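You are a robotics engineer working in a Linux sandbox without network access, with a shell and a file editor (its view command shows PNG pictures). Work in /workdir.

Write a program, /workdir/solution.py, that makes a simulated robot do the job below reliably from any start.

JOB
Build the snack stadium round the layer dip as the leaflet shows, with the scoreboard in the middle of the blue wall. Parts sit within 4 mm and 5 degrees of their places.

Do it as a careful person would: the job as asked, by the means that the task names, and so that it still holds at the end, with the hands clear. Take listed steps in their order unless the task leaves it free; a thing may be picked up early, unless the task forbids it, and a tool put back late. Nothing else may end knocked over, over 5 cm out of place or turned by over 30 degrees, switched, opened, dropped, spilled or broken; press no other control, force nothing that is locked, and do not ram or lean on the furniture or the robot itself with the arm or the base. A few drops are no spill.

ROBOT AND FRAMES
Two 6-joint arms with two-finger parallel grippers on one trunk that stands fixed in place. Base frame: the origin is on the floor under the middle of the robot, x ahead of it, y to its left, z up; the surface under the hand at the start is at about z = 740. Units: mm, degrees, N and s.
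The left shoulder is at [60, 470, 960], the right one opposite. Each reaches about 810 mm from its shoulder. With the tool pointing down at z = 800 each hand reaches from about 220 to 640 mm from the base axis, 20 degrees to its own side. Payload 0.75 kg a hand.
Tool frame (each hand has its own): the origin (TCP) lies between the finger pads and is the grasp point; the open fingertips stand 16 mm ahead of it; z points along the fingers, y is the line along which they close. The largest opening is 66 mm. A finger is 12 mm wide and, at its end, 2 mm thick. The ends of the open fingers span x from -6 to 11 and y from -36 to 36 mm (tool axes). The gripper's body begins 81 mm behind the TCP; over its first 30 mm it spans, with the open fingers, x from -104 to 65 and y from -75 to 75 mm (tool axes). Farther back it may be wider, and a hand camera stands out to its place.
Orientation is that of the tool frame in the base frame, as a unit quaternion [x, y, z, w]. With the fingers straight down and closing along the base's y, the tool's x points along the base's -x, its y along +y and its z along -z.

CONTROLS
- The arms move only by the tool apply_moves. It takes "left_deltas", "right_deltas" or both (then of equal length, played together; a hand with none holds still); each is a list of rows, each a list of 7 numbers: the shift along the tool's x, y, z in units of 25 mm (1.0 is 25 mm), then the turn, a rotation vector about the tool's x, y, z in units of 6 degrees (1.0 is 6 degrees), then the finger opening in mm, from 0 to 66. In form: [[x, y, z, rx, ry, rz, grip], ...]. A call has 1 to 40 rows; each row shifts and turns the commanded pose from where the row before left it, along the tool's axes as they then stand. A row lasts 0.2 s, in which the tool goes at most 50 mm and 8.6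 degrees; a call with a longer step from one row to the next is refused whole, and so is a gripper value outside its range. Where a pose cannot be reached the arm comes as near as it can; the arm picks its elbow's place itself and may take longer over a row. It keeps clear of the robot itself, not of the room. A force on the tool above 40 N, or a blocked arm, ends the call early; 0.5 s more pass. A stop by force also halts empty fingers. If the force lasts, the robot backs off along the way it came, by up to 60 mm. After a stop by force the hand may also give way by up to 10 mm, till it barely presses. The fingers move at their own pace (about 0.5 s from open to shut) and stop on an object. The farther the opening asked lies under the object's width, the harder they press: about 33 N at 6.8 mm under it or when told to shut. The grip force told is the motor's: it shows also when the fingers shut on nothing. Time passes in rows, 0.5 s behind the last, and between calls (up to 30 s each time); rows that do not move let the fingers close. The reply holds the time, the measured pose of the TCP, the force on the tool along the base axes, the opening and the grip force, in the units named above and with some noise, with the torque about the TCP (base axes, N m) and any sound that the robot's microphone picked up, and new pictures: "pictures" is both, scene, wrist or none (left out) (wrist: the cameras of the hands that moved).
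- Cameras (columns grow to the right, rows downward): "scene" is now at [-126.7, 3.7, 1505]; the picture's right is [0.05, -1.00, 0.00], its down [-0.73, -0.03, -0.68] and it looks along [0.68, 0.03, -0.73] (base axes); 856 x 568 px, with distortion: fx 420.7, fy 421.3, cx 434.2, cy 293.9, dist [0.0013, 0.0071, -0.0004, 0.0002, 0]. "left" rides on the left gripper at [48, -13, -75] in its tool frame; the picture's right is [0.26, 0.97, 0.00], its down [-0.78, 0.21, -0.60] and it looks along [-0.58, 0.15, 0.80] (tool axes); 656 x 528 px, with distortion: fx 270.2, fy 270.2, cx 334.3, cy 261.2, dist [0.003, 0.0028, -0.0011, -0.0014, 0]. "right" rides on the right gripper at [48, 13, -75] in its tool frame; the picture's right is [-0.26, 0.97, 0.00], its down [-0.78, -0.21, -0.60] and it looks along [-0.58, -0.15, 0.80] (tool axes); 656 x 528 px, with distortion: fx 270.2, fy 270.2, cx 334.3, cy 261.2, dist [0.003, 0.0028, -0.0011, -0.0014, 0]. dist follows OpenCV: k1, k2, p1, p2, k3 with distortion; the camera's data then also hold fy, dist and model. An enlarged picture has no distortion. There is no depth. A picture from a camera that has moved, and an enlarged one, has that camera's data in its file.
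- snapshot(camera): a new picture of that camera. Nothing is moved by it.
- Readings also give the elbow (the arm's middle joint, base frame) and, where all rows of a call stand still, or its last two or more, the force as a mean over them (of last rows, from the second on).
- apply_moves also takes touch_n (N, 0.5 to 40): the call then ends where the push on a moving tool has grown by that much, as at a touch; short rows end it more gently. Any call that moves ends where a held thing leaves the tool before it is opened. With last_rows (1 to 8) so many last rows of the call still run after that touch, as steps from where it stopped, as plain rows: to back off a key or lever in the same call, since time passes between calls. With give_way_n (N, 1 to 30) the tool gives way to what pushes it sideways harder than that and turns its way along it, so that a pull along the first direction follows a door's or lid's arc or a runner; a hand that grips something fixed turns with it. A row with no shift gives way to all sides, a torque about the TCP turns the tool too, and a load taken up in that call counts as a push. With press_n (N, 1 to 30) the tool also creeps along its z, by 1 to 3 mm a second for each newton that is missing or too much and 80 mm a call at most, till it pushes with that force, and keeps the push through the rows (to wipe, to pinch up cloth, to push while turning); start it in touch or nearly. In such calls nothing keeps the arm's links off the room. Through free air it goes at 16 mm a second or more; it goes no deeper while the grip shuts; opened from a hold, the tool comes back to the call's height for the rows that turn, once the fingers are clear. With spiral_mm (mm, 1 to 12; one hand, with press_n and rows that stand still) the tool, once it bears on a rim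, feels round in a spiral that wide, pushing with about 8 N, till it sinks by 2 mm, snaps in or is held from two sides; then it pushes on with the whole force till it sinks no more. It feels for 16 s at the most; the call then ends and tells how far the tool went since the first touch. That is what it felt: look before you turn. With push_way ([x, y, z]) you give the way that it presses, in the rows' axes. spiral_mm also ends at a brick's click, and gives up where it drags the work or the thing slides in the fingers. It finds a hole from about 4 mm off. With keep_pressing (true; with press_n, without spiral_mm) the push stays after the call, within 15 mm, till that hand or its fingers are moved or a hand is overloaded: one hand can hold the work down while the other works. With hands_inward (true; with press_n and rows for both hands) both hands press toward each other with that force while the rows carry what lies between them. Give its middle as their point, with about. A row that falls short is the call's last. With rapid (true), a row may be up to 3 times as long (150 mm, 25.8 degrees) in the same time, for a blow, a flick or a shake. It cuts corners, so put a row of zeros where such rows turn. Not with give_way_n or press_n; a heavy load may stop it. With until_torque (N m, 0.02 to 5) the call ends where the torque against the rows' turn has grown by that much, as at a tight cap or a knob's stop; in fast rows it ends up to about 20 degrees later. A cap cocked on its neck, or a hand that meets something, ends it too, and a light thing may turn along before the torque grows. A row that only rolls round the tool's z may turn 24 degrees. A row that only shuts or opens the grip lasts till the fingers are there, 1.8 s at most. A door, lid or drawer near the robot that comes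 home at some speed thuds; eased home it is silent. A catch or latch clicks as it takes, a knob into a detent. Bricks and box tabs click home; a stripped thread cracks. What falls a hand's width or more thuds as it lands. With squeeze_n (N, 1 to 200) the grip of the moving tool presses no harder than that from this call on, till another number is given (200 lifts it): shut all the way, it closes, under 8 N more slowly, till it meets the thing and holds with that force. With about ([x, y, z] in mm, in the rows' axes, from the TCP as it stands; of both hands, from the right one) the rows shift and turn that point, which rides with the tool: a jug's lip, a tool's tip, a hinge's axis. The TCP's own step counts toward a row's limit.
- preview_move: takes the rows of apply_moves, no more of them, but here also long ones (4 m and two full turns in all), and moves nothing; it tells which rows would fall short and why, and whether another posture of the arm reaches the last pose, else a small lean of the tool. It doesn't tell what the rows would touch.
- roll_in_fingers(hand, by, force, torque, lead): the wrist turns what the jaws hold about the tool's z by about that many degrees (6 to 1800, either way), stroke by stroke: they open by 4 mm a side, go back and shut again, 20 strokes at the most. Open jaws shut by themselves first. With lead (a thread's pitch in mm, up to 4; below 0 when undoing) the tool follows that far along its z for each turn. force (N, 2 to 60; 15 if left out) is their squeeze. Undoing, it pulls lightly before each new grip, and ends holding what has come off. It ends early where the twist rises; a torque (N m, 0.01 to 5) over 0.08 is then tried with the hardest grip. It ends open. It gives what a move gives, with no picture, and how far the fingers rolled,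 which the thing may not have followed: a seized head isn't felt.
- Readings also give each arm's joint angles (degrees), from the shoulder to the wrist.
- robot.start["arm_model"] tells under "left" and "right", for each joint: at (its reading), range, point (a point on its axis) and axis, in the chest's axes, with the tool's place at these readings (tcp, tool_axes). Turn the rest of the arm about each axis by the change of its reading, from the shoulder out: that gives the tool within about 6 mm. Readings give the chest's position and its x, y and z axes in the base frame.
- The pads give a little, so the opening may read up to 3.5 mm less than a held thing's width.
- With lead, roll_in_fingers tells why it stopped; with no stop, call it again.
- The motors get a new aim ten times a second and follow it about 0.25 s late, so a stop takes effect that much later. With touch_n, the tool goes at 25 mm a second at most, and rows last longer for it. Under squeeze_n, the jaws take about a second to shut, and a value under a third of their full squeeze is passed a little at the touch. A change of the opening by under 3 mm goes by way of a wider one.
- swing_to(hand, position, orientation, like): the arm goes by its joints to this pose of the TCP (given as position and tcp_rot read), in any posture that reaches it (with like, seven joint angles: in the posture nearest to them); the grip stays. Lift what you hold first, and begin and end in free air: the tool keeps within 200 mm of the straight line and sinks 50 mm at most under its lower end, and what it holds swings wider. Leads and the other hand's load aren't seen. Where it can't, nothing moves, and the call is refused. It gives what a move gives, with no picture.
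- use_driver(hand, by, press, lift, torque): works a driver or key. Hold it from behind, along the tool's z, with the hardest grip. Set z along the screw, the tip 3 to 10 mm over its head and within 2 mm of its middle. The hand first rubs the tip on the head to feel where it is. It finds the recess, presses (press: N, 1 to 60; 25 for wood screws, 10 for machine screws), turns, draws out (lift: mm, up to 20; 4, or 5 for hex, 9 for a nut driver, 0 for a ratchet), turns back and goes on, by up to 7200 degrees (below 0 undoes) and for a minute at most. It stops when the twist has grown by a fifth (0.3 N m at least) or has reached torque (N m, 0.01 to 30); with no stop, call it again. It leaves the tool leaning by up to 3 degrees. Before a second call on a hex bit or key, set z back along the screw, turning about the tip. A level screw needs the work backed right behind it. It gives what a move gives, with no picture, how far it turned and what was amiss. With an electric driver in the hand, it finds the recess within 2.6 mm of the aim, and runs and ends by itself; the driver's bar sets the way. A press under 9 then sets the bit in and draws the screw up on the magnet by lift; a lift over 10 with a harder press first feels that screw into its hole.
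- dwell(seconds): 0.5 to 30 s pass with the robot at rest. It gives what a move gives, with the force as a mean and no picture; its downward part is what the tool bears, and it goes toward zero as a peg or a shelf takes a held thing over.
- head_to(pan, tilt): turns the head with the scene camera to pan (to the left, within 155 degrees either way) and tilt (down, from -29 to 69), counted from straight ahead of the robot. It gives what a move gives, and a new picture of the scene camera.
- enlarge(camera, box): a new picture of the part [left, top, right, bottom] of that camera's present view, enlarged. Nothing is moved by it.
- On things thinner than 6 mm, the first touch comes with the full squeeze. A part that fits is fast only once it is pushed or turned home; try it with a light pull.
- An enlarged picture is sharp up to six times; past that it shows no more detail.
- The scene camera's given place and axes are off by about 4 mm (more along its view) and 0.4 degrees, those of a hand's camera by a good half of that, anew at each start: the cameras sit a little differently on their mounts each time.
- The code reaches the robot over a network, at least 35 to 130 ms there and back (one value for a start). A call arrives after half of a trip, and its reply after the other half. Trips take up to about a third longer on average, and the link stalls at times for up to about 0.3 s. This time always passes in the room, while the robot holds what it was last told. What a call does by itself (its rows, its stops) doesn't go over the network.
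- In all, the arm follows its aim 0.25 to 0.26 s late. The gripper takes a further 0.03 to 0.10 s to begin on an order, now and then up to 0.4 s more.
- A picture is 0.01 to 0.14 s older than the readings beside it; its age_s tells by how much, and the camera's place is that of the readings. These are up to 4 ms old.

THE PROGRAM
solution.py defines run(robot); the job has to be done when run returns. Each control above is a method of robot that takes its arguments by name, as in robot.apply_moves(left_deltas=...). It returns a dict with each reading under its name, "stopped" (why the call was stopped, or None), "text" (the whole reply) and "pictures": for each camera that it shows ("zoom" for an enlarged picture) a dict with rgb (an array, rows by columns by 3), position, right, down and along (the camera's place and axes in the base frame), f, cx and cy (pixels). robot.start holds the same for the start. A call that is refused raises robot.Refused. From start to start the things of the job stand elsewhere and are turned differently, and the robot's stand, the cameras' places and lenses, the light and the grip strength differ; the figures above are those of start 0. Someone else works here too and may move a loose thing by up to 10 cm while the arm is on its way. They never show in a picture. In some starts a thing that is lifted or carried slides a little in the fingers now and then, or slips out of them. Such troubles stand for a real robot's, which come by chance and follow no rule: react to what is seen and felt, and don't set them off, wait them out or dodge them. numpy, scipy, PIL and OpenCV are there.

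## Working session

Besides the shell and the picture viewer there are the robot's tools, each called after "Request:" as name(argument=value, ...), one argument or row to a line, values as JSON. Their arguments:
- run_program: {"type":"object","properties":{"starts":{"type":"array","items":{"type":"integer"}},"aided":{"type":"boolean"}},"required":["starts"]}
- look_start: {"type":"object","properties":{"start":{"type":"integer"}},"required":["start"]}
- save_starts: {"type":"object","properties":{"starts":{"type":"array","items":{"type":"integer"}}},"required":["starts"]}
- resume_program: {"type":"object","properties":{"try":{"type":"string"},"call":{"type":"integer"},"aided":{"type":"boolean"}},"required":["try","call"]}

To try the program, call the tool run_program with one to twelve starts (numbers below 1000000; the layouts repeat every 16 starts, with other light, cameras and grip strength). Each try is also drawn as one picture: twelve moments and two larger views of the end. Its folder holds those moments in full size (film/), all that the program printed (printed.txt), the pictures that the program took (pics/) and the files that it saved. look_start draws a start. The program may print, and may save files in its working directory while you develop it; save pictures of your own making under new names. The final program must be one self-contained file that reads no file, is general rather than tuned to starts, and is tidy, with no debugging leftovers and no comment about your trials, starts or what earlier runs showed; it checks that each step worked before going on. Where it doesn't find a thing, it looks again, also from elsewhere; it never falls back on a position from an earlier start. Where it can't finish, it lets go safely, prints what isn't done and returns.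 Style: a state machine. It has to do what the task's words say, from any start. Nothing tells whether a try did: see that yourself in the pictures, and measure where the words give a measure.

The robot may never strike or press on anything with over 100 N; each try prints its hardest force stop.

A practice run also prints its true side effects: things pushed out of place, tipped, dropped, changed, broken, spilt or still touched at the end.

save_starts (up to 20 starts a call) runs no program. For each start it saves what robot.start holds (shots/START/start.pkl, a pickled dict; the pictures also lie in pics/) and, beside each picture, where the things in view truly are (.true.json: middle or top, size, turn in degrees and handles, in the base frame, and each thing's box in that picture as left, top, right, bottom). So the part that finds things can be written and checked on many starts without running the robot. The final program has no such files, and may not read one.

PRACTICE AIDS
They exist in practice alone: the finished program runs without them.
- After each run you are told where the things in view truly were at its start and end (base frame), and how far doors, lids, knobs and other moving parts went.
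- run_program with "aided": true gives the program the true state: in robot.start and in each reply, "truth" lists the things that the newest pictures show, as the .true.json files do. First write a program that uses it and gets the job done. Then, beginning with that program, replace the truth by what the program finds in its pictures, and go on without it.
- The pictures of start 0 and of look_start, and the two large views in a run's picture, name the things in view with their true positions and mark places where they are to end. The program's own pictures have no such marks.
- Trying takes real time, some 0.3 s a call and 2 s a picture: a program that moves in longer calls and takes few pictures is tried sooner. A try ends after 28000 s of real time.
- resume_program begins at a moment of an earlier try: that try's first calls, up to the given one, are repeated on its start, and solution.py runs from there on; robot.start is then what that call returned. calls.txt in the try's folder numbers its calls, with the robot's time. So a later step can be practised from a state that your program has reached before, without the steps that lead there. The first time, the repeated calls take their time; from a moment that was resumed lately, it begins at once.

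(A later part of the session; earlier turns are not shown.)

```bash
cd /workdir/dev; awk '/^== 1 /{f=1} f' o2 | cut -c1-200 | tail -60
```

```text
== 1 seats 18 sim 933 calls 391 pics 420 cpu 103
start 2
    72 base[487. -63.]->drag[-43.  -1.  -0.] [17s] r(0,-125,31|h180 t-0 o16v)0.7  
    96 corner post[299. 174.]->aside [2s] l(0,0,46|h-90 t-10 o16z)0.0  [1s] l(0,0,46|h-90 t-10 o16v)3.8 (array([340., 625.]), 30) 
   126 holder[466. 200.]->drag[-24.   0.   0.] [1s] l(-125,0,25|h-0 t40 o10v)1.4  
   148 corner post[660. 165.]->aside [2s] l(0,0,74|h-0 t40 o16z)0.8  [3s] l(0,0,74|h-0 t40 o16v)3.8 (array([370., 550.]), 90) 
   179 scoreboard[691.  83.]->aside [2s] l(31,8,46|h-130 t55 o16v)12.1 pinch [1s] l(34,-0,46|h180 t55 o16v)7.1 (array([565., 600.]), -90) 
   214 dip dish[ 350. -407.]->dip dish [1s] r(-72,0,57|h-90 t-0 o16v)0.6  [0s] r(-72,0,57|h-90 t-0 o16v)0.3  
   246 blue tray[ 560. -370.]->blue tray [2s] r(-30,0,39|h-0 t10 o16v)6.0  [0s] r(-30,0,39|h-0 t10 o4z)4.6  
   278 red tray[ 470. -392.]->red tray [5s] r(0,0,39|h-0 t10 o16z)4.7  [0s] r(0,0,39|h-0 t10 o4v)4.0  
   306 white tray[ 625. -328.]->white tray [2s] r(-15,0,39|h-0 t40 o16v)3.7  [0s] r(-15,0,39|h-0 t40 o10v)2.5  
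   340 black tray[ 636. -449.]->black tray [1s] r(0,0,39|h180 t-0 o16v)2.2  [0s] r(0,0,39|h180 t-0 o10v)1.2  
   371 goal post[345. 203.]->left goal post [9s] l(0,-25,82|h90 t20 o16z)3.4  [0s] l(0,-25,82|h90 t20 o16v)2.5     !! near ALIGN left dip dish hand 25.0 cargo -1.4
   !! near ALIGN left dip dish hand 25.0 cargo 0.6

   408 goal post[440. 202.]->right goal post [2s] l(0,-25,82|h-90 t-50 o16v)14.9  [0s] r(0,25,82|h-90 t20 o16z)13.4  [0s] r(0,25,82|h-90 t20 o16v)2.5  
   472 corner post[610. 268.]->far left corner post [1s] l(0,0,46|h-90 t20 o16z)1.1  [0s] l(0,0,46|h-90 t20 o10z)1.0  
   510 corner post[325. 287.]->aside [3s] l(0,0,46|h-0 t-0 o16v)0.0  [1s] l(0,0,46|h-0 t-0 o16v)1.3 (array([340., 150.]), 0) 
   537 corner post[340. 150.]->far right corner post [2s] r(0,0,46|h90 t40 o16v)0.5  [0s] r(0,0,46|h90 t40 o16v)0.2  
   574 corner post[370. 550.]->near left corner post [2s] l(0,0,46|h-0 t20 o16v)0.1  [0s] l(0,0,46|h-0 t20 o16v)0.0  
   610 corner post[340. 625.]->aside [1s] l(0,0,36|h-90 t-10 o16v)0.0  [3s] l(0,0,36|h-90 t-10 o16v)15.0 (array([340., 625.]), 30) CHOOSE: no corner post can be brought to its place
CHOOSE: no corner post can be brought to its place

== 2 seats 10 sim 645 calls 282 pics 274 cpu 116
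start 3
    72 corner post[295.  89.]->aside [23s] l(0,0,36|h-90 t-0 o16v)0.0  [2s] l(0,0,36|h-90 t-0 o16v)0.4 (array([280., 150.]), 0) 
   101 base[482. -20.]->drag[-39.  -9.  -4.] [0s] r(60,-125,31|h180 t-0 o16v)0.7  
   130 dip dish[ 344. -369.]->dip dish [2s] r(-72,0,57|h-90 t-0 o16v)0.6  [0s] r(-72,0,57|h-90 t-0 o16v)0.3  
   157 blue tray[ 540. -370.]->blue tray [2s] r(45,0,39|h180 t10 o16v)7.4  [0s] r(45,0,39|h180 t10 o4z)4.5  
   196 red tray[ 462. -330.]->red tray [4s] r(0,0,39|h-0 t10 o16z)4.7  [0s] r(0,0,39|h-0 t10 o4v)4.0  
   223 white tray[ 619. -274.]->white tray [3s] r(-30,0,33|h180 t-30 o16z)14.0  [0s] l(30,0,39|h180 t30 o16z)13.1  [0s] l(30,0,39|h180 t30 o16v)1.5  
   297 black tray[ 608. -405.]->black tray [1s] r(0,0,39|h180 t-0 o16v)1.9  [0s] r(0,0,39|h180 t-0 o10v)1.2  
   340 goal post[402. 229.]->left goal post [7s] l(0,-25,82|h90 t20 o16z)3.4  [0s] l(0,-25,82|h90 t20 o16v)2.5     !! near ALIGN left dip dish hand 25.0 cargo -0.9
   !! near ALIGN left dip dish hand 25.0 cargo 0.9

   378 goal post[497. 234.]->right goal post [3s] l(0,-25,82|h-90 t-0 o16v)15.6  [0s] r(0,25,82|h-90 t60 o16z)14.8  [0s] r(0,25,82|h-90 t60 o16v)3.2  
   435 corner post[280. 150.]->far left corner post [2s] l(0,0,46|h180 t20 o16v)0.1  [0s] l(0,0,46|h180 t20 o16z)0.0  
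   481 corner post[698. 212.]->aside [3s] l(0,0,74|h90 t-40 o16z)0.8  [2s] l(0,0,74|h90 t-40 o16v)0.4 (array([280., 150.]), -90) 
   515 corner post[280. 150.]->far right corner post [3s] r(0,0,46|h180 t30 o16z)0.2  [0s] r(0,0,46|h180 t30 o16v)0.0  
   552 corner post[317. 247.]->near left corner post [3s] l(0,0,46|h90 t20 o16z)0.1  [0s] l(0,0,46|h90 t20 o16v)0.0  
   595 corner post[343. 519.]->near right corner post [2s] l(0,0,46|h-90 t40 o16z)2.4  [0s] l(0,0,46|h-90 t40 o16v)1.8  
   634 blue wall[499. 434.]->blue wall [1s] l(-40,0,50|h180 t-10 o10z)14.5  [0s] r(40,0,58|h180 t40 o16z)13.2  
```

```bash
cd /workdir; cat src/p7b_planner.py src/p7c_foreman.py
```

```text
# ---------------------------------------------------------------------------
# Planning: which hand takes a part, by which grasp, and where the other takes it over
# ---------------------------------------------------------------------------

LEAST_GAP = 0.3
PLAYS = (8.0, 5.0, 3.0, 2.0)
WAY_OUT = np.array([0.0, 12, 26, 45, 70])
LIFT = 12.0
HANDOVER_COST = 10.0
GOOD_ENOUGH = 0.7
HANDOVER_SPOTS = np.array([(x, y, 0.0) for x in (350, 430) for y in (-90, 0, 90)])
LEVEL_TURNS = turn_about(2, np.arange(0, 360, 10) * DEG)
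ANY_TURNS = np.array([turn_about(2, yaw * DEG) @ turn_about(1, lean * DEG) @ turn_about(2, spin)
                      for lean, count in ((0, 1), (25, 6), (50, 8), (75, 12), (100, 12), (125, 8))
                      for spin in np.arange(count) * 2 * np.pi / count for yaw in range(0, 360, 20)])


def closeness(gap):
    """The cost of passing things at this gap."""
    return np.where(gap < LEAST_GAP, np.inf, (np.maximum(8 - gap, 0) / 3) ** 2 + 6 * np.maximum(1.5 - gap, 0))


@dataclass
class Move:
    """A hand takes or leaves a part at a pose, with this opening, coming or going along this way."""
    cost: float = np.inf
    arm: Arm = None
    grasp: Grasp = None
    place: np.ndarray = None
    opening: float = WIDEST
    way: np.ndarray = None

    @property
    def tool(self):
        return self.place @ self.grasp.tool

    def backed(self, distance):
        return shifted(self.tool, self.way * distance)

    def resembles(self, arm, grasp):
        return arm is self.arm and max(gap_between(grasp.tool, self.grasp.tool)) < 12

    @property
    def swept(self):
        return [(hand_boxes(self.opening, self.arm.side), self.backed(distance)) for distance in WAY_OUT]


def cheapest(moves):
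    return min(moves, key=lambda move: move.cost, default=Move())


def rate_moves(arm, shape, grasps, place, obstacles, rise, fine=False):
    """For each grasp, the best move at a pose of the part, which also has to rise from there."""
    moves = [Move() for _ in grasps]
    tools = place @ np.array([grasp.tool for grasp in grasps])
    effort = np.maximum(arm.strain(tools, fine), arm.strain(shifted_each(tools, Z * rise)))
    effort[lowest(body_boxes(arm.side), tools) < TABLE + 25] = np.inf
    others, everything = Solids(obstacles), Solids([*obstacles, (shape.solid, place)])
    widths = [(grasp.width, (grasp.squared or grasp).width) for grasp in grasps]
    for width, last in set(widths):
        live = np.flatnonzero(np.isfinite(effort) & [pair == (width, last) for pair in widths])
        shut = hand_boxes(last, arm.side)
        live = live[others.gap(shut, tools[live]) >= LEAST_GAP]
        rising = least_gap(others, shut, tools[live], Z, np.linspace(0, rise, 4))
        for play, ways in itertools.product(PLAYS, (np.tile(Z, (len(live), 1)), -tools[live, :3, 2])):
            opening = min(width + 2 * play, WIDEST)
            gaps = np.minimum(rising, least_gap(everything, hand_boxes(opening, arm.side), tools[live], ways, WAY_OUT))
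            costs = closeness(gaps) + np.maximum(effort[live], arm.strain(shifted_each(tools[live], ways * 45)))
            for index, cost, way in zip(live, costs, ways):
                if cost < moves[index].cost:
                    moves[index] = Move(cost, arm, grasps[index], place, opening, way)
    return moves


def shifted_each(tools, shifts):
    result = tools.copy()
    result[:, :3, 3] += shifts
    return result


def least_gap(solids, boxes, tools, ways, distances):
    return np.min([solids.gap(boxes, shifted_each(tools, ways * distance)) for distance in distances], axis=0)


class Planner:
    """The cheapest ways into one seat, for a part or for any of its kind."""

    def __init__(self, world, seat, obstacles, part=None):
        self.world, self.seat, self.kind, self.obstacles = world, seat, seat.kind, obstacles
        self.part = part or Part(self.kind)
        self.aftermath = 0.0
        self.puts = {arm: self.rate_puts(arm, self.kind.grasps) for arm in world.arms}
        self.holding = {arm: np.array([self.part.holding(arm, grasp) for grasp in self.kind.grasps]) for arm in world.arms}
        self.finish = {arm: np.array([move.cost for move in self.puts[arm]]) for arm in world.arms}

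    def rate_puts(self, arm, grasps):
        goal = self.seat.goal(self.world.base)
        options = [rate_moves(arm, self.kind.shape, grasps, goal @ upright(yaw=yaw), self.obstacles, self.seat.depth + LIFT, True)
                   for yaw in range(0, 360, self.kind.period)]
        return [replace(move, cost=move.cost + self.part.guiding(arm, grasp))
                for grasp, move in zip(grasps, map(cheapest, zip(*options)))]

    def least_costs(self, arm, passes):
        """For each grasp, a lower bound on the cost from holding the part to having it seated."""
        onward = HANDOVER_COST + self.least_costs(self.world.other(arm), passes - 1).min() if passes else np.inf
        return self.holding[arm] + np.minimum(self.finish[arm], onward)

    @property
    def least_cost(self):
        return min(self.least_costs(arm, 0).min() for arm in self.world.arms)

    def take(self, passes, limit=np.inf):
        """The best way to pick the part up, with the cost of all that follows."""
        part, options = self.part, []
        for arm in self.world.arms:
            moves = rate_moves(arm, part.shape, self.kind.grasps, part.world, self.obstacles, part.rise)
            options += [(move.cost + bound, move, put)
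                        for move, bound, put in zip(moves, self.least_costs(arm, passes), self.puts[arm]) if move.arm]
        best = Move()
        for bound, move, put in sorted(options, key=lambda option: option[0])[:80]:
            limit = min(limit, best.cost - GOOD_ENOUGH)
            if bound >= limit:
                break
            spent = move.cost + part.holding(move.arm, move.grasp)
            rest = self.onward(move.arm, move.grasp, put, passes, limit - spent)
            best = cheapest([best, replace(move, cost=spent + rest.cost)])
        return best

    def onward(self, giver, held, put, passes, limit=np.inf):
        """From a hold: to put the part in its seat, or the other hand's move to take it over."""
        if not passes:
            return put
        best, taker = put, self.world.other(giver)
        bounds = HANDOVER_COST + self.least_costs(taker, passes - 1)
        live = np.flatnonzero(bounds < min(best.cost, limit))
        crowding = self.crowding(giver, held, taker, [self.kind.grasps[index] for index in live])
        for bound, index, crowded in sorted(zip(bounds[live] + crowding, live, crowding))[:30 // passes ** 2]:
            if bound >= min(best.cost, limit):
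                break
            move = self.meeting(giver, held, taker, self.kind.grasps[index])
            spent = HANDOVER_COST + crowded + move.cost + self.holding[taker][index]
            if spent < min(best.cost, limit):
                rest = self.onward(taker, move.grasp, self.puts[taker][index], passes - 1, min(best.cost, limit) - spent)
                best = cheapest([best, replace(move, cost=spent + rest.cost)])
        return best

    def crowding(self, giver, held, taker, grasps):
        """The cost of both hands being on the part, while one comes and the other goes."""
        if not grasps:
            return np.zeros(0)
        tools = np.array([grasp.tool for grasp in grasps])
        staying = Solids([(hand_boxes(held.width, giver.side), held.tool)])
        coming = least_gap(staying, hand_boxes(max(grasp.width for grasp in grasps) + 2 * PLAYS[0], taker.side),
                           tools, -tools[:, :3, 2], WAY_OUT)
        going = Solids([(hand_boxes(held.width + 2 * PLAYS[0], giver.side), held.tool @ pose(-Z * way)) for way in WAY_OUT])
        return closeness(np.minimum(coming, going.gap(hand_boxes(min(grasp.width for grasp in grasps), taker.side), tools)) - 2)

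    def meeting(self, giver, held, taker, grasp):
        """The best pose of the part in the air between the two hands."""
        turns = LEVEL_TURNS if self.kind.level else ANY_TURNS
        turns = turns[(turns @ (grasp.tool - held.tool)[:3, 2])[:, 1] * giver.side > 0.6]
        places = np.tile(np.eye(4), (len(turns), len(HANDOVER_SPOTS), 1, 1))
        places[..., :3, :3] = turns[:, None]
        places[..., :3, 3] = HANDOVER_SPOTS - (turns @ (held.tool + grasp.tool)[:3, 3] / 2)[:, None]
        places = places.reshape(-1, 4, 4)
        if not len(places):
            return Move()
        hand = hand_boxes(WIDEST)
        places[:, 2, 3] += self.world.headroom + 3 - np.min(
            [lowest(hand, places @ held.tool), lowest(hand, places @ grasp.tool), lowest(self.kind.shape.solid, places)], axis=0)
        costs = giver.strain(places @ held.tool) + (1 - places[:, 2, 2]) + np.maximum(
            taker.strain(places @ grasp.tool), taker.strain(places @ grasp.tool @ pose(-Z * WAY_OUT[-1])))
        costs += np.maximum(giver.strain(places @ held.tool @ pose(-Z * WAY_OUT[-1])) - 1, 0)
        place = places[np.argmin(costs)]
        return Move(costs.min(), taker, grasp, place, min(grasp.width + 2 * PLAYS[0], WIDEST), -(place @ grasp.tool)[:3, 2])


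# ---------------------------------------------------------------------------
# Errands: what to do next, so that every part and every seat is within reach
# ---------------------------------------------------------------------------

EASY = 5.0
WORTH_A_DRAG = 6.0
PULLS = (24.0, 43.0)
TUGS = [turn_about(2, heading * DEG) @ X * pull for pull in (90, 70, 45) for heading in (180, 200, 160, 220, 140)]
SITE = np.array([box(185, 142, (0, BASE_TOP)), box(179, 136, (0, 160))])
SPARE_SPOTS = np.array([(x, y, 0.0) for x in range(250, 581, 15) for y in range(-500, 651, 25)])


@dataclass
class Errand:
    """A part to be taken by a move, and then seated, dragged to an end pose, or else put aside."""
    part: Part
    move: Move
    seat: Seat = None
    planner: Planner = None
    passes: int = 0
    end: np.ndarray = None
    turn: np.ndarray = None
    held: Grasp = None
    hold: np.ndarray = None
    routes: int = 0
    misses: int = 0
    slope: float = 0.0
    lesson: float = 0.0
    offset: tuple = (0.0, 0.0)


def dragged(part, point, pull):
    """Where a flat part ends when it is pulled over the table by one of its points."""
    lever = carry(part.world, point) * (1, 1, 0) - part.world[:3, 3] * (1, 1, 0)
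    size = 0.27 * np.linalg.norm(np.ptp(part.shape.bounds, axis=0)[:2])
    turn = np.cross(lever, pull) / (size ** 2 + lever @ lever)
    return nudged(part.world, np.r_[pull - np.cross(turn, lever), turn])


class Foreman:
    def __init__(self, world):
        self.world = world
        self.reserved = []
        self.base_plan = None
        self.prepared = False

    def next_errand(self, seat):
        """An errand on the way to filling a seat, or None if there is no way."""
        errand = None if self.prepared else self.base_errand() or self.stranded_errand()
        self.prepared = errand is None
        if errand:
            return errand
        world, planners = self.world, self.planners(seat)
        if seat.kind.pinches:
            fair = 2 * EASY + min((planner.least_cost for planner in planners), default=0)
            errand = self.delivery(planners, 0, fair)
            if not errand and seat.kind.count == 1:
                errand = self.delivery(planners, 1, fair + HANDOVER_COST)
            for part in sorted(world.free(seat.kind), key=lambda part: (part.shifts, abs(part.world[1, 3] - world.base.world[1, 3]))):
                errand = errand or self.fetching(part)
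        return errand or self.delivery(planners, 1) or self.delivery(planners, 2) or self.tugging(seat) or self.unblocking(seat)

    def planners(self, seat, away=()):
        """A planner for each free part. Of a pair, the choice of one also decides which is left for the other seat."""
        world, last = self.world, self.last_seat(seat.kind)
        planners = [Planner(world, seat, world.obstacles([part, *away]), part) for part in world.free(seat.kind)]
        if seat.kind.count == len(planners) == 2 and last is not seat:
            for planner, other in zip(planners, planners[::-1]):
                planner.aftermath = min(Planner(world, last, self.foreseen(last), other.part).take(1).cost, 60)
        return planners

    def unblocking(self, seat):
        """Put aside a small part that stands in the way of a delivery."""
        small = [part for part in self.small_parts if part.kind is not seat.kind]
        ideal = small and self.delivery(self.planners(seat, small), 2)
        if not ideal:
            return None
        self.reserved += ideal.move.swept
        return self.fetching(min(small, key=lambda part: Solids(ideal.move.swept).gap(part.shape.solid, part.world)[0]))

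    def delivery(self, planners, passes, limit=np.inf):
        """The cheapest errand that takes one of some parts to the seat, with so many handovers at most."""
        best = None
        for planner in planners:
            move = planner.take(passes, limit - planner.aftermath)
            if move.cost + planner.aftermath < limit:
                best, limit = Errand(planner.part, move, planner.seat, planner, passes), move.cost + planner.aftermath
        return best

    def foreseen(self, seat):
        """What will stand about when a seat's turn comes, less the free parts of its own kind."""
        world = self.world
        earlier = world.seats[:world.seats.index(seat)]
        used = [part for part in world.known if any(part.kind is other.kind for other in (*earlier, seat))]
        return world.obstacles(used) + [(other.kind.shape.solid, other.goal(world.base)) for other in earlier]

    def last_seat(self, kind):
        return [seat for seat in self.world.seats if seat.kind is kind][-1]

    @property
    def small_parts(self):
        return [part for part in self.world.known if part.kind.pinches and part.on is None]

    # Bringing the far seats within reach

    def awkwardness(self, place, limit=np.inf):
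        """How hard the far seats would be to fill if the base stood at this place."""
        world, total = self.world, 0.0
        for seat in reversed([seat for seat in world.seats if seat.place[1, 3] > 0]):
            built = [(other.kind.shape.solid, place @ other.place) for other in world.seats[:world.seats.index(seat)]]
            moved = replace(seat, place=inverse(world.base.world) @ place @ seat.place)
            planner = Planner(world, moved, world.room() + built + [(world.base.shape.solid, place)])
            total += min(planner.least_cost, 100)
            if total >= limit:
                break
        return total

    def plan_base(self):
        """The grasps and the end pose for drawing the base nearer, if that is worth while."""
        world, base = self.world, self.world.base
        others = Solids(world.things([base, *self.small_parts]))
        best, plan = self.awkwardness(base.world) - WORTH_A_DRAG, ()
        for pull, x in itertools.product(PULLS, (0, 60, -60)):
            grasps = [grasp for grasp in base.kind.grasps if grasp.tool[0, 3] == x]
            end = dragged(base, grasps[0].tool[:3, 3], -pull * X)
            if best > 0 and others.gap(SITE, end)[0] > 4:
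                cost = self.awkwardness(end, best)
                if cost < best:
                    best, plan = cost - 1, (grasps, end)
        return plan

    def base_errand(self):
        if self.base_plan is None:
            self.base_plan = self.plan_base()
        return self.handling(self.world.base, *self.base_plan) if self.base_plan and not self.world.base.shifts else None

    # Bringing the far parts within reach

    def stranded_errand(self):
        """Fetch a part that the growing stadium would cut off."""
        for part in sorted(self.small_parts, key=lambda part: part.place[0, 3]):
            seat = self.last_seat(part.kind)
            later = self.grip(part, part.kind.grasps, self.foreseen(seat))
            errand = later.cost > EASY and self.fetching(part)
            if errand:
                return errand
        return None

    def tugging(self, seat):
        """Draw a tray nearer that stands too far off to be lifted."""
        world = self.world
        part = next((part for part in world.free(seat.kind) if part.kind.tugs and part.on is None and part.shifts < 3), None)
        if part is None:
            return None
        others, obstacles, rated = Solids(world.things([part])), world.obstacles([part]), []
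        for shift in TUGS:
            way = shifted(part.world, np.outer(np.linspace(0, 1, 9), shift))
            gaps = others.gap(part.shape.solid, way)
            if gaps.min() > min(4, gaps[0] - 0.5):
                takes = [move for arm in world.arms for move in rate_moves(arm, part.shape, part.kind.grasps, way[-1], obstacles, part.rise)]
                rated.append((min(cheapest(takes).cost, 100) + closeness(gaps[-1] / 2), way[-1]))
        errands = (self.handling(part, part.kind.tugs, end) for _, end in sorted(rated, key=lambda entry: entry[0]))
        return next(filter(None, errands), None)

    def fetching(self, part, depth=0):
        """Put a small part aside, after drawing the holder back if it is in the hand's way."""
        world, holder = self.world, self.world.holder
        if part not in self.small_parts or part.shifts > 1 or depth > 2:
            return None
        grasps = part.kind.grasps + part.kind.pinches
        best, end = self.grip(part, grasps, world.obstacles(self.small_parts)).cost, None
        if holder.place is not None and not holder.shifts:
            group = [holder, *world.riders(holder)]
            others = Solids(world.things(self.small_parts + group) + [(SITE, world.base.world)])
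            for pull in PULLS:
                shift = -pull * holder.world[:3, 0] * np.sign(holder.world[0, 0])
                moved = [(other.shape.solid, shifted(other.world, shift)) for other in group]
                if best > EASY and min(others.gap(*solid)[0] for solid in moved) > 3:
                    cost = self.grip(part, grasps, world.obstacles(self.small_parts + group) + moved).cost
                    if cost < best - 3:
                        best, end = cost, shifted(holder.world, shift)
        return end is not None and self.handling(holder, holder.kind.grasps, end, depth) or self.handling(part, grasps, None, depth)

    def grip(self, part, grasps, obstacles, end=None):
        """The best move to take a part, or to drag it to an end pose and leave it there."""
        riding = [rider.shape.solid for rider in self.world.riders(part)]
        staying = [(boxes, place) for boxes, place in obstacles if not any(boxes is solid for solid in riding)]
        moves = []
        for arm in self.world.arms:
            taking = rate_moves(arm, part.shape, grasps, part.world, obstacles, part.rise * (end is None))
            leaving = taking if end is None else rate_moves(arm, part.shape, grasps, end, staying, 0)
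            moves += [replace(move, cost=max(move.cost, last.cost) + part.holding(arm, move.grasp))
                      for move, last in zip(taking, leaving) if move.arm and last.arm]
        return cheapest(moves)

    def handling(self, part, grasps, end=None, depth=0):
        """The errand to drag a part or put it aside, or one that first clears the way for that."""
        world = self.world
        small = [other for other in self.small_parts if other is not part]
        ideal, actual = (self.grip(part, grasps, world.obstacles([part, *away]), end) for away in (small, []))
        if not ideal.arm:
            return None
        places = [part.world] if end is None else [part.world, end]
        swept = [solid for place in places for solid in replace(ideal, place=place).swept]
        run_over = [] if end is None else [other for other in small if Solids(solids_of([other])).gap(part.shape.solid, end)[0] < 8]
        if not run_over and actual.cost <= ideal.cost + 2:
            return Errand(part, actual, end=end)
        self.reserved += swept + [(part.shape.solid, places[-1])]
        nearest = min(run_over or small, key=lambda other: Solids(swept).gap(other.shape.solid, other.world)[0])
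        return self.fetching(nearest, depth + 1) or (Errand(part, actual, end=end) if actual.arm and not run_over else None)

    def spare_move(self, part, arm, held):
        """Where a hand can leave a part on the table so that it is easy to take on to its seat."""
        world = self.world
        seat = world.next_seat
        seat, detour = (seat, 3 * EASY) if seat.kind is part.kind else (self.last_seat(part.kind), 3 * EASY / part.kind.count)
        radius = np.abs(part.shape.bounds[:, :2]).max()
        spots = SPARE_SPOTS[world.bare(SPARE_SPOTS, 0.5 * radius + 12)]
        places = shifted(upright(z=TABLE), spots)[:, None] @ np.array([upright(yaw=yaw) for yaw in range(0, 360, 15)])
        gaps = Solids(world.things([part]) + self.reserved).gap(part.shape.solid, places)
        room = Solids(world.obstacles([part])).gap(hand_boxes(held.width + 2 * PLAYS[1], arm.side), places @ held.tool)
        crowding = (closeness((gaps - 8) / 2) + closeness(room)).reshape(places.shape[:2])
        planner = Planner(world, seat, self.foreseen(seat))
        bounds = {taker: planner.holding[taker] + np.minimum(planner.finish[taker], detour) for taker in world.arms}
        wanted = {taker: np.argsort(bounds[taker])[:24] for taker in world.arms}
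        bounds = {taker: bounds[taker][wanted[taker]] for taker in world.arms}
        costs = crowding + arm.strain(places @ held.tool) + np.min(
            [taker.strain(places @ part.kind.grasps[index].tool) + bound
             for taker in world.arms for index, bound in zip(wanted[taker], bounds[taker])], axis=0).clip(max=50)
        options = [(row, column) for row in range(len(spots)) for column in np.argsort(costs[row])[:4]]
        best = Move()
        for option in sorted(options, key=costs.__getitem__)[:200]:
            if costs[option] >= best.cost - GOOD_ENOUGH:
                break
            place = places[option]
            move = rate_moves(arm, part.shape, [held], place, world.obstacles([part]), LIFT)[0]
            if move.arm:
                obstacles = planner.obstacles + solids_of([other for other in world.free(part.kind) if other is not part])
                again = min(taking.cost + bound for taker in world.arms for taking, bound in zip(rate_moves(
                    taker, part.shape, [part.kind.grasps[index] for index in wanted[taker]], place, obstacles, part.rise), bounds[taker]))
                best = cheapest([best, replace(move, cost=move.cost + crowding[option] + min(again, 50))])
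        return best
```

```bash
cd /workdir; cat dev/fk.py; cat src/p5b_kit.py
```

```text
"""fake with snapshots: fk.py start  -> saves state at each CHOOSE; load(k,i) restores"""
from fake import *
import copy
def snap(B):
    W=B.world;T=W.parts+W.arms;ix=lambda t:None if t is None else T.index(t)
    return dict(parts=[(p.place,ix(p.on),p.rise,p.shifts) for p in W.parts],seats=[ix(s.part) for s in W.seats],q=[a.q.copy() for a in W.arms],grip=[a.grip for a in W.arms],prepared=B.foreman.prepared)
def fload(k,name):
    R=Fake(k);R.k=k;R.B=B=Builder(R);W=B.world;T=W.parts+W.arms;B.survey()
    S=[s for n,s in pickle.load(open(f'/workdir/dev/fk{k}.pkl','rb')) if n==name][0]
    for p,(pl,on,rise,sh) in zip(W.parts,S['parts']): p.place,p.on,p.rise,p.shifts=pl,None if on is None else T[on],rise,sh
    for s,i in zip(W.seats,S['seats']): s.part=None if i is None else T[i]
    for a,q,g in zip(W.arms,S['q'],S['grip']): a.calibrate(0);a.sync(q);a.set_grip(g)
    B.foreman.prepared=S['prepared'];return B
if __name__=='__main__':
  old=Builder.choose;SN=[]
  def choose(s):
    SN.append((s.world.next_seat and s.world.next_seat.name,snap(s)));pickle.dump(SN,open(f'/workdir/dev/fk{s.robot.k}.pkl','wb'))
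    return old(s) if s.setbacks<2 else State.DONE
  Builder.choose=choose
  rec=Builder.recover
  Builder.recover=lambda s:rec(s) if s.setbacks<2 else State.DONE
  for k in map(int,sys.argv[1:]):
    SN.clear();R=Fake(k);R.k=k;R.B=B=Builder(R);t=time.time();print('start',k,end='')
    try: B.run()
    except Exception: traceback.print_exc()
    print(f'\n== {k} seats {sum(s.part is not None for s in B.world.seats)} sim {R.t:.0f} calls {R.calls} pics {R.pics} cpu {time.time()-t:.0f}')
# ---------------------------------------------------------------------------
# The kit: kinds of parts, how to hold them, and the seats that the leaflet shows
# ---------------------------------------------------------------------------

SEATED_RANGE = np.r_[1.5, 1.5, 2.0, np.array([1.2, 1.2, 3.0]) * DEG]


@dataclass(eq=False)
class Grasp:
    """The tool's pose on a part, and how poorly it holds the part and guides it into a seat.

    A pinch is a skew grasp that should turn a standing part till it is held by the squared one.
    A part that is held by a rod may spin about it by some degrees."""
    tool: np.ndarray
    width: float
    holding: float
    guiding: float
    squared: object = None
    spin: float = 0.0

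    def allowed(self, place):
        """The nearest pose of the part in the hand that flat pads allow."""
        nominal, (x, _, z) = inverse(self.tool), carry(place, self.tool[:3, 3])
        pitch = np.arctan2(place[0, 2], place[2, 2]) - np.arctan2(nominal[0, 2], nominal[2, 2])
        flat = pose((x, 0, z), rotation(Y * pitch)) @ nominal
        rod = pose(self.tool[:3, 3])
        return flat @ rod @ upright(yaw=yaw_of(inverse(flat) @ place) * bool(self.spin)) @ inverse(rod)


@dataclass(eq=False)
class Kind:
    name: str
    shape: Shape
    period: float
    count: int = 1
    grasps: list = field(default_factory=list)
    pinches: list = field(default_factory=list)
    tugs: list = field(default_factory=list)
    foot: float = 0.0
    mass: float = 0.03
    level: bool = False
    loose: bool = True
    lying: list = field(default_factory=list)
    beside: list = field(default_factory=list)

    def add_grasps(self, spots, headings, tilts, width, best_tilt=25.0, spin=0.0):
        """Spots are a point, its cost for holding and its cost for guiding."""
        own = Solids([(self.shape.solid, np.eye(4))])
        for (point, holding, guiding), heading, tilt in itertools.product(spots, headings, tilts):
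            tool = pose(point, tool_turn(heading, tilt))
            if own.gap(finger_boxes(width + 3), tool)[0] > 1 and own.gap(body_boxes(), tool)[0] > 5:
                blind = max(0.0, best_tilt - 10 - tilt) / 10
                self.grasps.append(Grasp(tool, width, holding + (tilt / 70) ** 2,
                                         guiding + blind + ((tilt - best_tilt) / 35) ** 2, spin=spin))
        return self

    def skewed(self, tool, cost, squared):
        """A list of the skew grasp that is centred on what lies between the fingers; empty if that is too wide."""
        body = np.stack(np.meshgrid(*(np.linspace(low, high, 15) for low, high in self.shape.bounds.T)), -1).reshape(-1, 3)
        between = finger_boxes(0)[:len(FINGER_CUTS) - 1] + [(-2, -99, 0), (2, 99, 2)]
        points = carry(inverse(tool), body)
        across = points[inside(between, points), 1]
        grasp = Grasp(tool @ pose(Y * (across.min() + across.max()) / 2), 4 * np.ceil(np.ptp(across) / 4), cost, 0, squared)
        return [grasp] * bool(grasp.width <= WIDEST - 14)

    def add_pinches(self, spots, skews, width):
        """Pinches with the fingertips, for parts that stand too far off to be grasped squarely.

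        Spots are a point for the fingertips and the heading of a square grasp."""
        for (point, heading), skew, tilt, spin in itertools.product(spots, skews, range(15, 70, 10), (0, 180)):
            square, tool = (pose(point, tool_turn(heading + turn, tilt)) @ upright(z=-14, yaw=spin) for turn in (0, skew))
            self.pinches += self.skewed(tool, 3 + (skew / 20) ** 2, Grasp(square, width, 2, 2))
        return self

    def add_tugs(self, points, width):
        """Grasps that lean across the part; they reach farther, but only serve to drag it."""
        for point, heading, tilt, lean in itertools.product(points, (0, 180), (-20, 0, 20), range(-20, 21, 5)):
            square, tool = (pose(point, turn_about(0, turn * DEG) @ tool_turn(heading, tilt)) for turn in (0, lean))
            self.tugs += self.skewed(tool, (lean / 10) ** 2 + (point[0] / 30) ** 2, Grasp(square, width, 0, 0))
        return self


@dataclass(eq=False)
class Seat:
    """A place on the base or on other seats' parts, with the depth of its socket and the play along x and y.

    The top of the socket may be a funnel that is wider than the rest. The slack is how far off along x the part may end."""
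    name: str
    kind: Kind
    place: np.ndarray
    depth: float
    play: tuple
    hosts: tuple = ()
    funnel: float = 0.0
    slack: float = 3.5
    part: object = None

    @property
    def rim(self):
        return self.depth - self.funnel

    def restrain(self):
        """Keep what is believed about the seated part within what its socket allows."""
        part, period = self.part, self.kind.period
        true = self.place @ upright(yaw=period * round(yaw_of(inverse(self.place) @ part.place) / period))
        part.place = nudged(true, np.clip(twist_between(true, part.place), -SEATED_RANGE, SEATED_RANGE))

    def goal(self, base):
        """Where the part belongs, given how the base and the hosts stand."""
        goal = base.world @ self.place
        if not self.hosts or any(host.part is None for host in self.hosts):
            return goal
        level = self.place[2, 3] + self.rim
        tops = [carry(inverse(goal) @ host.part.world, Z * (level - host.place[2, 3])) for host in self.hosts]
        x, y, _ = np.mean(tops, 0)
        if len(tops) == 2:
            dx, dy, _ = tops[1] - tops[0]
            return goal @ upright(x, y, 0, np.arctan(dy / dx) / DEG)
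        if self.funnel:
            return goal @ upright(x, y)
        return goal @ upright(0, y, 0, wrapped(yaw_of(inverse(goal) @ self.hosts[0].part.world), 180))


def make_kinds():
    flat, tilts, steep = (0, 180), range(-40, 61, 10), range(-60, 81, 10)
    kinds = [Kind("base", base_shape(), 180, loose=False).add_grasps(
        [((x, -125, 31), 0, 0) for x in (-60, 0, 60)], flat, tilts, 34)]
    kinds.append(Kind("leaflet", leaflet_shape(), 360, loose=False))
    kinds.append(Kind("holder", holder_shape(), 180, loose=False).add_grasps(
        [((x, 0, 25), 0, 0) for x in (-125, -50, 32, 90, 125)], flat, tilts, 32))
    kinds.append(Kind("dip dish", dish_shape(), 180, mass=0.3, level=True).add_grasps(
        [((s * 72.5, 0, 57), 0, 0) for s in (-1, 1)], (90, 270), tilts, 5, 10))
    for colour, half, filling in (("red", 95, None), ("blue", 95, None), ("black", 50, "green"), ("white", 50, "orange")):
        spots = [((x, 0, z), (x / 35) ** 2 + cost, 0) for x in np.arange(-60, 61, 15) if abs(x) < half - 18
                 for z, cost in ((33, 0), (39, 0.7), (43, 2))]
        kinds.append(Kind(colour + " tray", tray_shape(colour, half, filling), 180, mass=half / 800, level=True)
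                     .add_grasps(spots, flat, tilts, 46, 10).add_tugs([(x, 0, 42) for x in (-25, 0, 25)], 46))
    kinds.append(Kind("corner post", post_shape(), 90, 4).add_grasps(
        [((0, 0, 36), 0, 0.3), ((0, 0, 46), 0, 0), ((0, 0, 60), 0.2, 0.8), ((0, 0, 74), 0.4, 2)], range(0, 360, 90), steep, 26)
        .add_pinches([(carry(upright(yaw=turn), (8, 0, 70)), turn) for turn in range(0, 360, 90)], range(-40, 41, 10), 26))
    kinds.append(Kind("goal post", goal_shape(), 180, 2, foot=5)
                 .add_grasps([((0, 0, 72), 0, 0), ((0, 0, 52), 0.8, 0.3)], (90, 270), steep, 8, spin=3)
                 .add_grasps([((0, s * 25, 82), 0.8, 2) for s in (-1, 1)], (90, 270), steep, 6)
                 .add_grasps([((0, s * 28.2, 107), 2, np.inf) for s in (-1, 1)], (90, 270), steep, 6, spin=5))
    kinds.append(Kind("pennant", pennant_shape(), 360, 2, foot=4)
                 .add_grasps([((0, 0, 34), 0.3, 5), ((0, 0, 46), 0, 0.3), ((0, 0, 55), 0, 0)],
                             range(0, 360, 30), range(-40, 111, 10), 5, spin=4)
                 .add_grasps([((0, 0, 86), 0, 2)], flat, steep, 5, spin=3))
    for colour, half, count in (("white", 112, 2), ("blue", 155, 1), ("red", 155, 1)):
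        spots = [((x, 0, z), (x / 75) ** 2 + cost, (x / 45) ** 2) for x in np.arange(-120, 121, 20) if abs(x) < half - 20
                 for z, cost in ((50, 0), (58, 1))]
        kinds.append(Kind(colour + " wall", wall_shape(colour, half), 180, count, foot=6, mass=half / 2000)
                     .add_grasps(spots, flat, tilts, 6, 10))
    kinds.append(Kind("scoreboard", board_shape(), 180).add_grasps(
        [((x, 0, z), (x / 35) ** 2 + cost, (x / 35) ** 2) for x in range(-42, 43, 14) for z, cost in ((36, 0), (47, 0.5))],
        flat, range(-40, 76, 5), 18)
        .add_pinches([((-s * 23, 0, 38), 90 - 90 * s) for s in (-1, 1)], range(-60, 61, 10), 18))
    kinds = {kind.name: kind for kind in kinds}
    for name, sockets in (("goal post", (-98, -2)), ("pennant", (65, 115))):
        kinds[name].beside = [("holder", upright(yaw=turn) @ upright(x, 0, kinds[name].foot, -90))
                              for x in sockets for turn in (0, 180)]
    for colour in ("white", "blue", "red"):
        kinds[colour + " wall"].beside = [("wall", upright(y=y)) for y in (-72, -36, 36, 72)]
    return kinds


def make_seats(kinds):
    """The seats in the leaflet's order; the base's x points to the right and its y away."""
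    def seat(name, kind, x, y, z=FLOOR, yaw=0.0, depth=BASE_TOP - FLOOR, play=(1.3, 1.3), hosts=(), funnel=0.0):
        return Seat(name, kinds[kind], upright(x, y, z, yaw), depth, play, hosts, funnel)

    sides, ends = {-1: "left", 1: "right"}, {1: "far", -1: "near"}
    seats = [seat("dip dish", "dip dish", 0, 0),
             seat("blue tray", "blue tray", 0, SIDE_TRAY_AT), seat("red tray", "red tray", 0, -SIDE_TRAY_AT),
             seat("white tray", "white tray", -END_TRAY_AT, 0, yaw=90),
             seat("black tray", "black tray", END_TRAY_AT, 0, yaw=90)]
    seats += [seat(f"{side} goal post", "goal post", s * GOAL_AT, 0, play=(0.7, 0.7)) for s, side in sides.items()]
    posts = {(s, t): seat(f"{end} {side} corner post", "corner post", s * POST_AT[0], t * POST_AT[1], play=(0.7, 0.7))
             for t, end in ends.items() for s, side in sides.items()}
    slot = dict(z=BASE_TOP, depth=FLOOR + 84 - BASE_TOP, play=(0.9, 1.8), funnel=5.0)
    walls = [seat(f"{colour} wall", f"{colour} wall", 0, t * POST_AT[1], hosts=(posts[-1, t], posts[1, t]), **slot)
             for t, colour in ((1, "blue"), (-1, "red"))]
    walls += [seat(f"{side} white wall", "white wall", s * POST_AT[0], 0, yaw=90, hosts=(posts[s, -1], posts[s, 1]), **slot)
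              for s, side in sides.items()]
    board = seat("scoreboard", "scoreboard", 0, POST_AT[1], BASE_TOP + 64.5 - 14, depth=14, play=(1.8, 1.0), hosts=(walls[0],))
    board.slack = 2.3
    pennants = [seat(f"{side} pennant", "pennant", s * POST_AT[0], POST_AT[1], FLOOR + 79 - 20, 90 + 90 * s, 25, (0.5, 0.5),
                     (posts[s, 1],), 5.0) for s, side in sides.items()]
    return [*seats, *posts.values(), *walls, board, *pennants]
```

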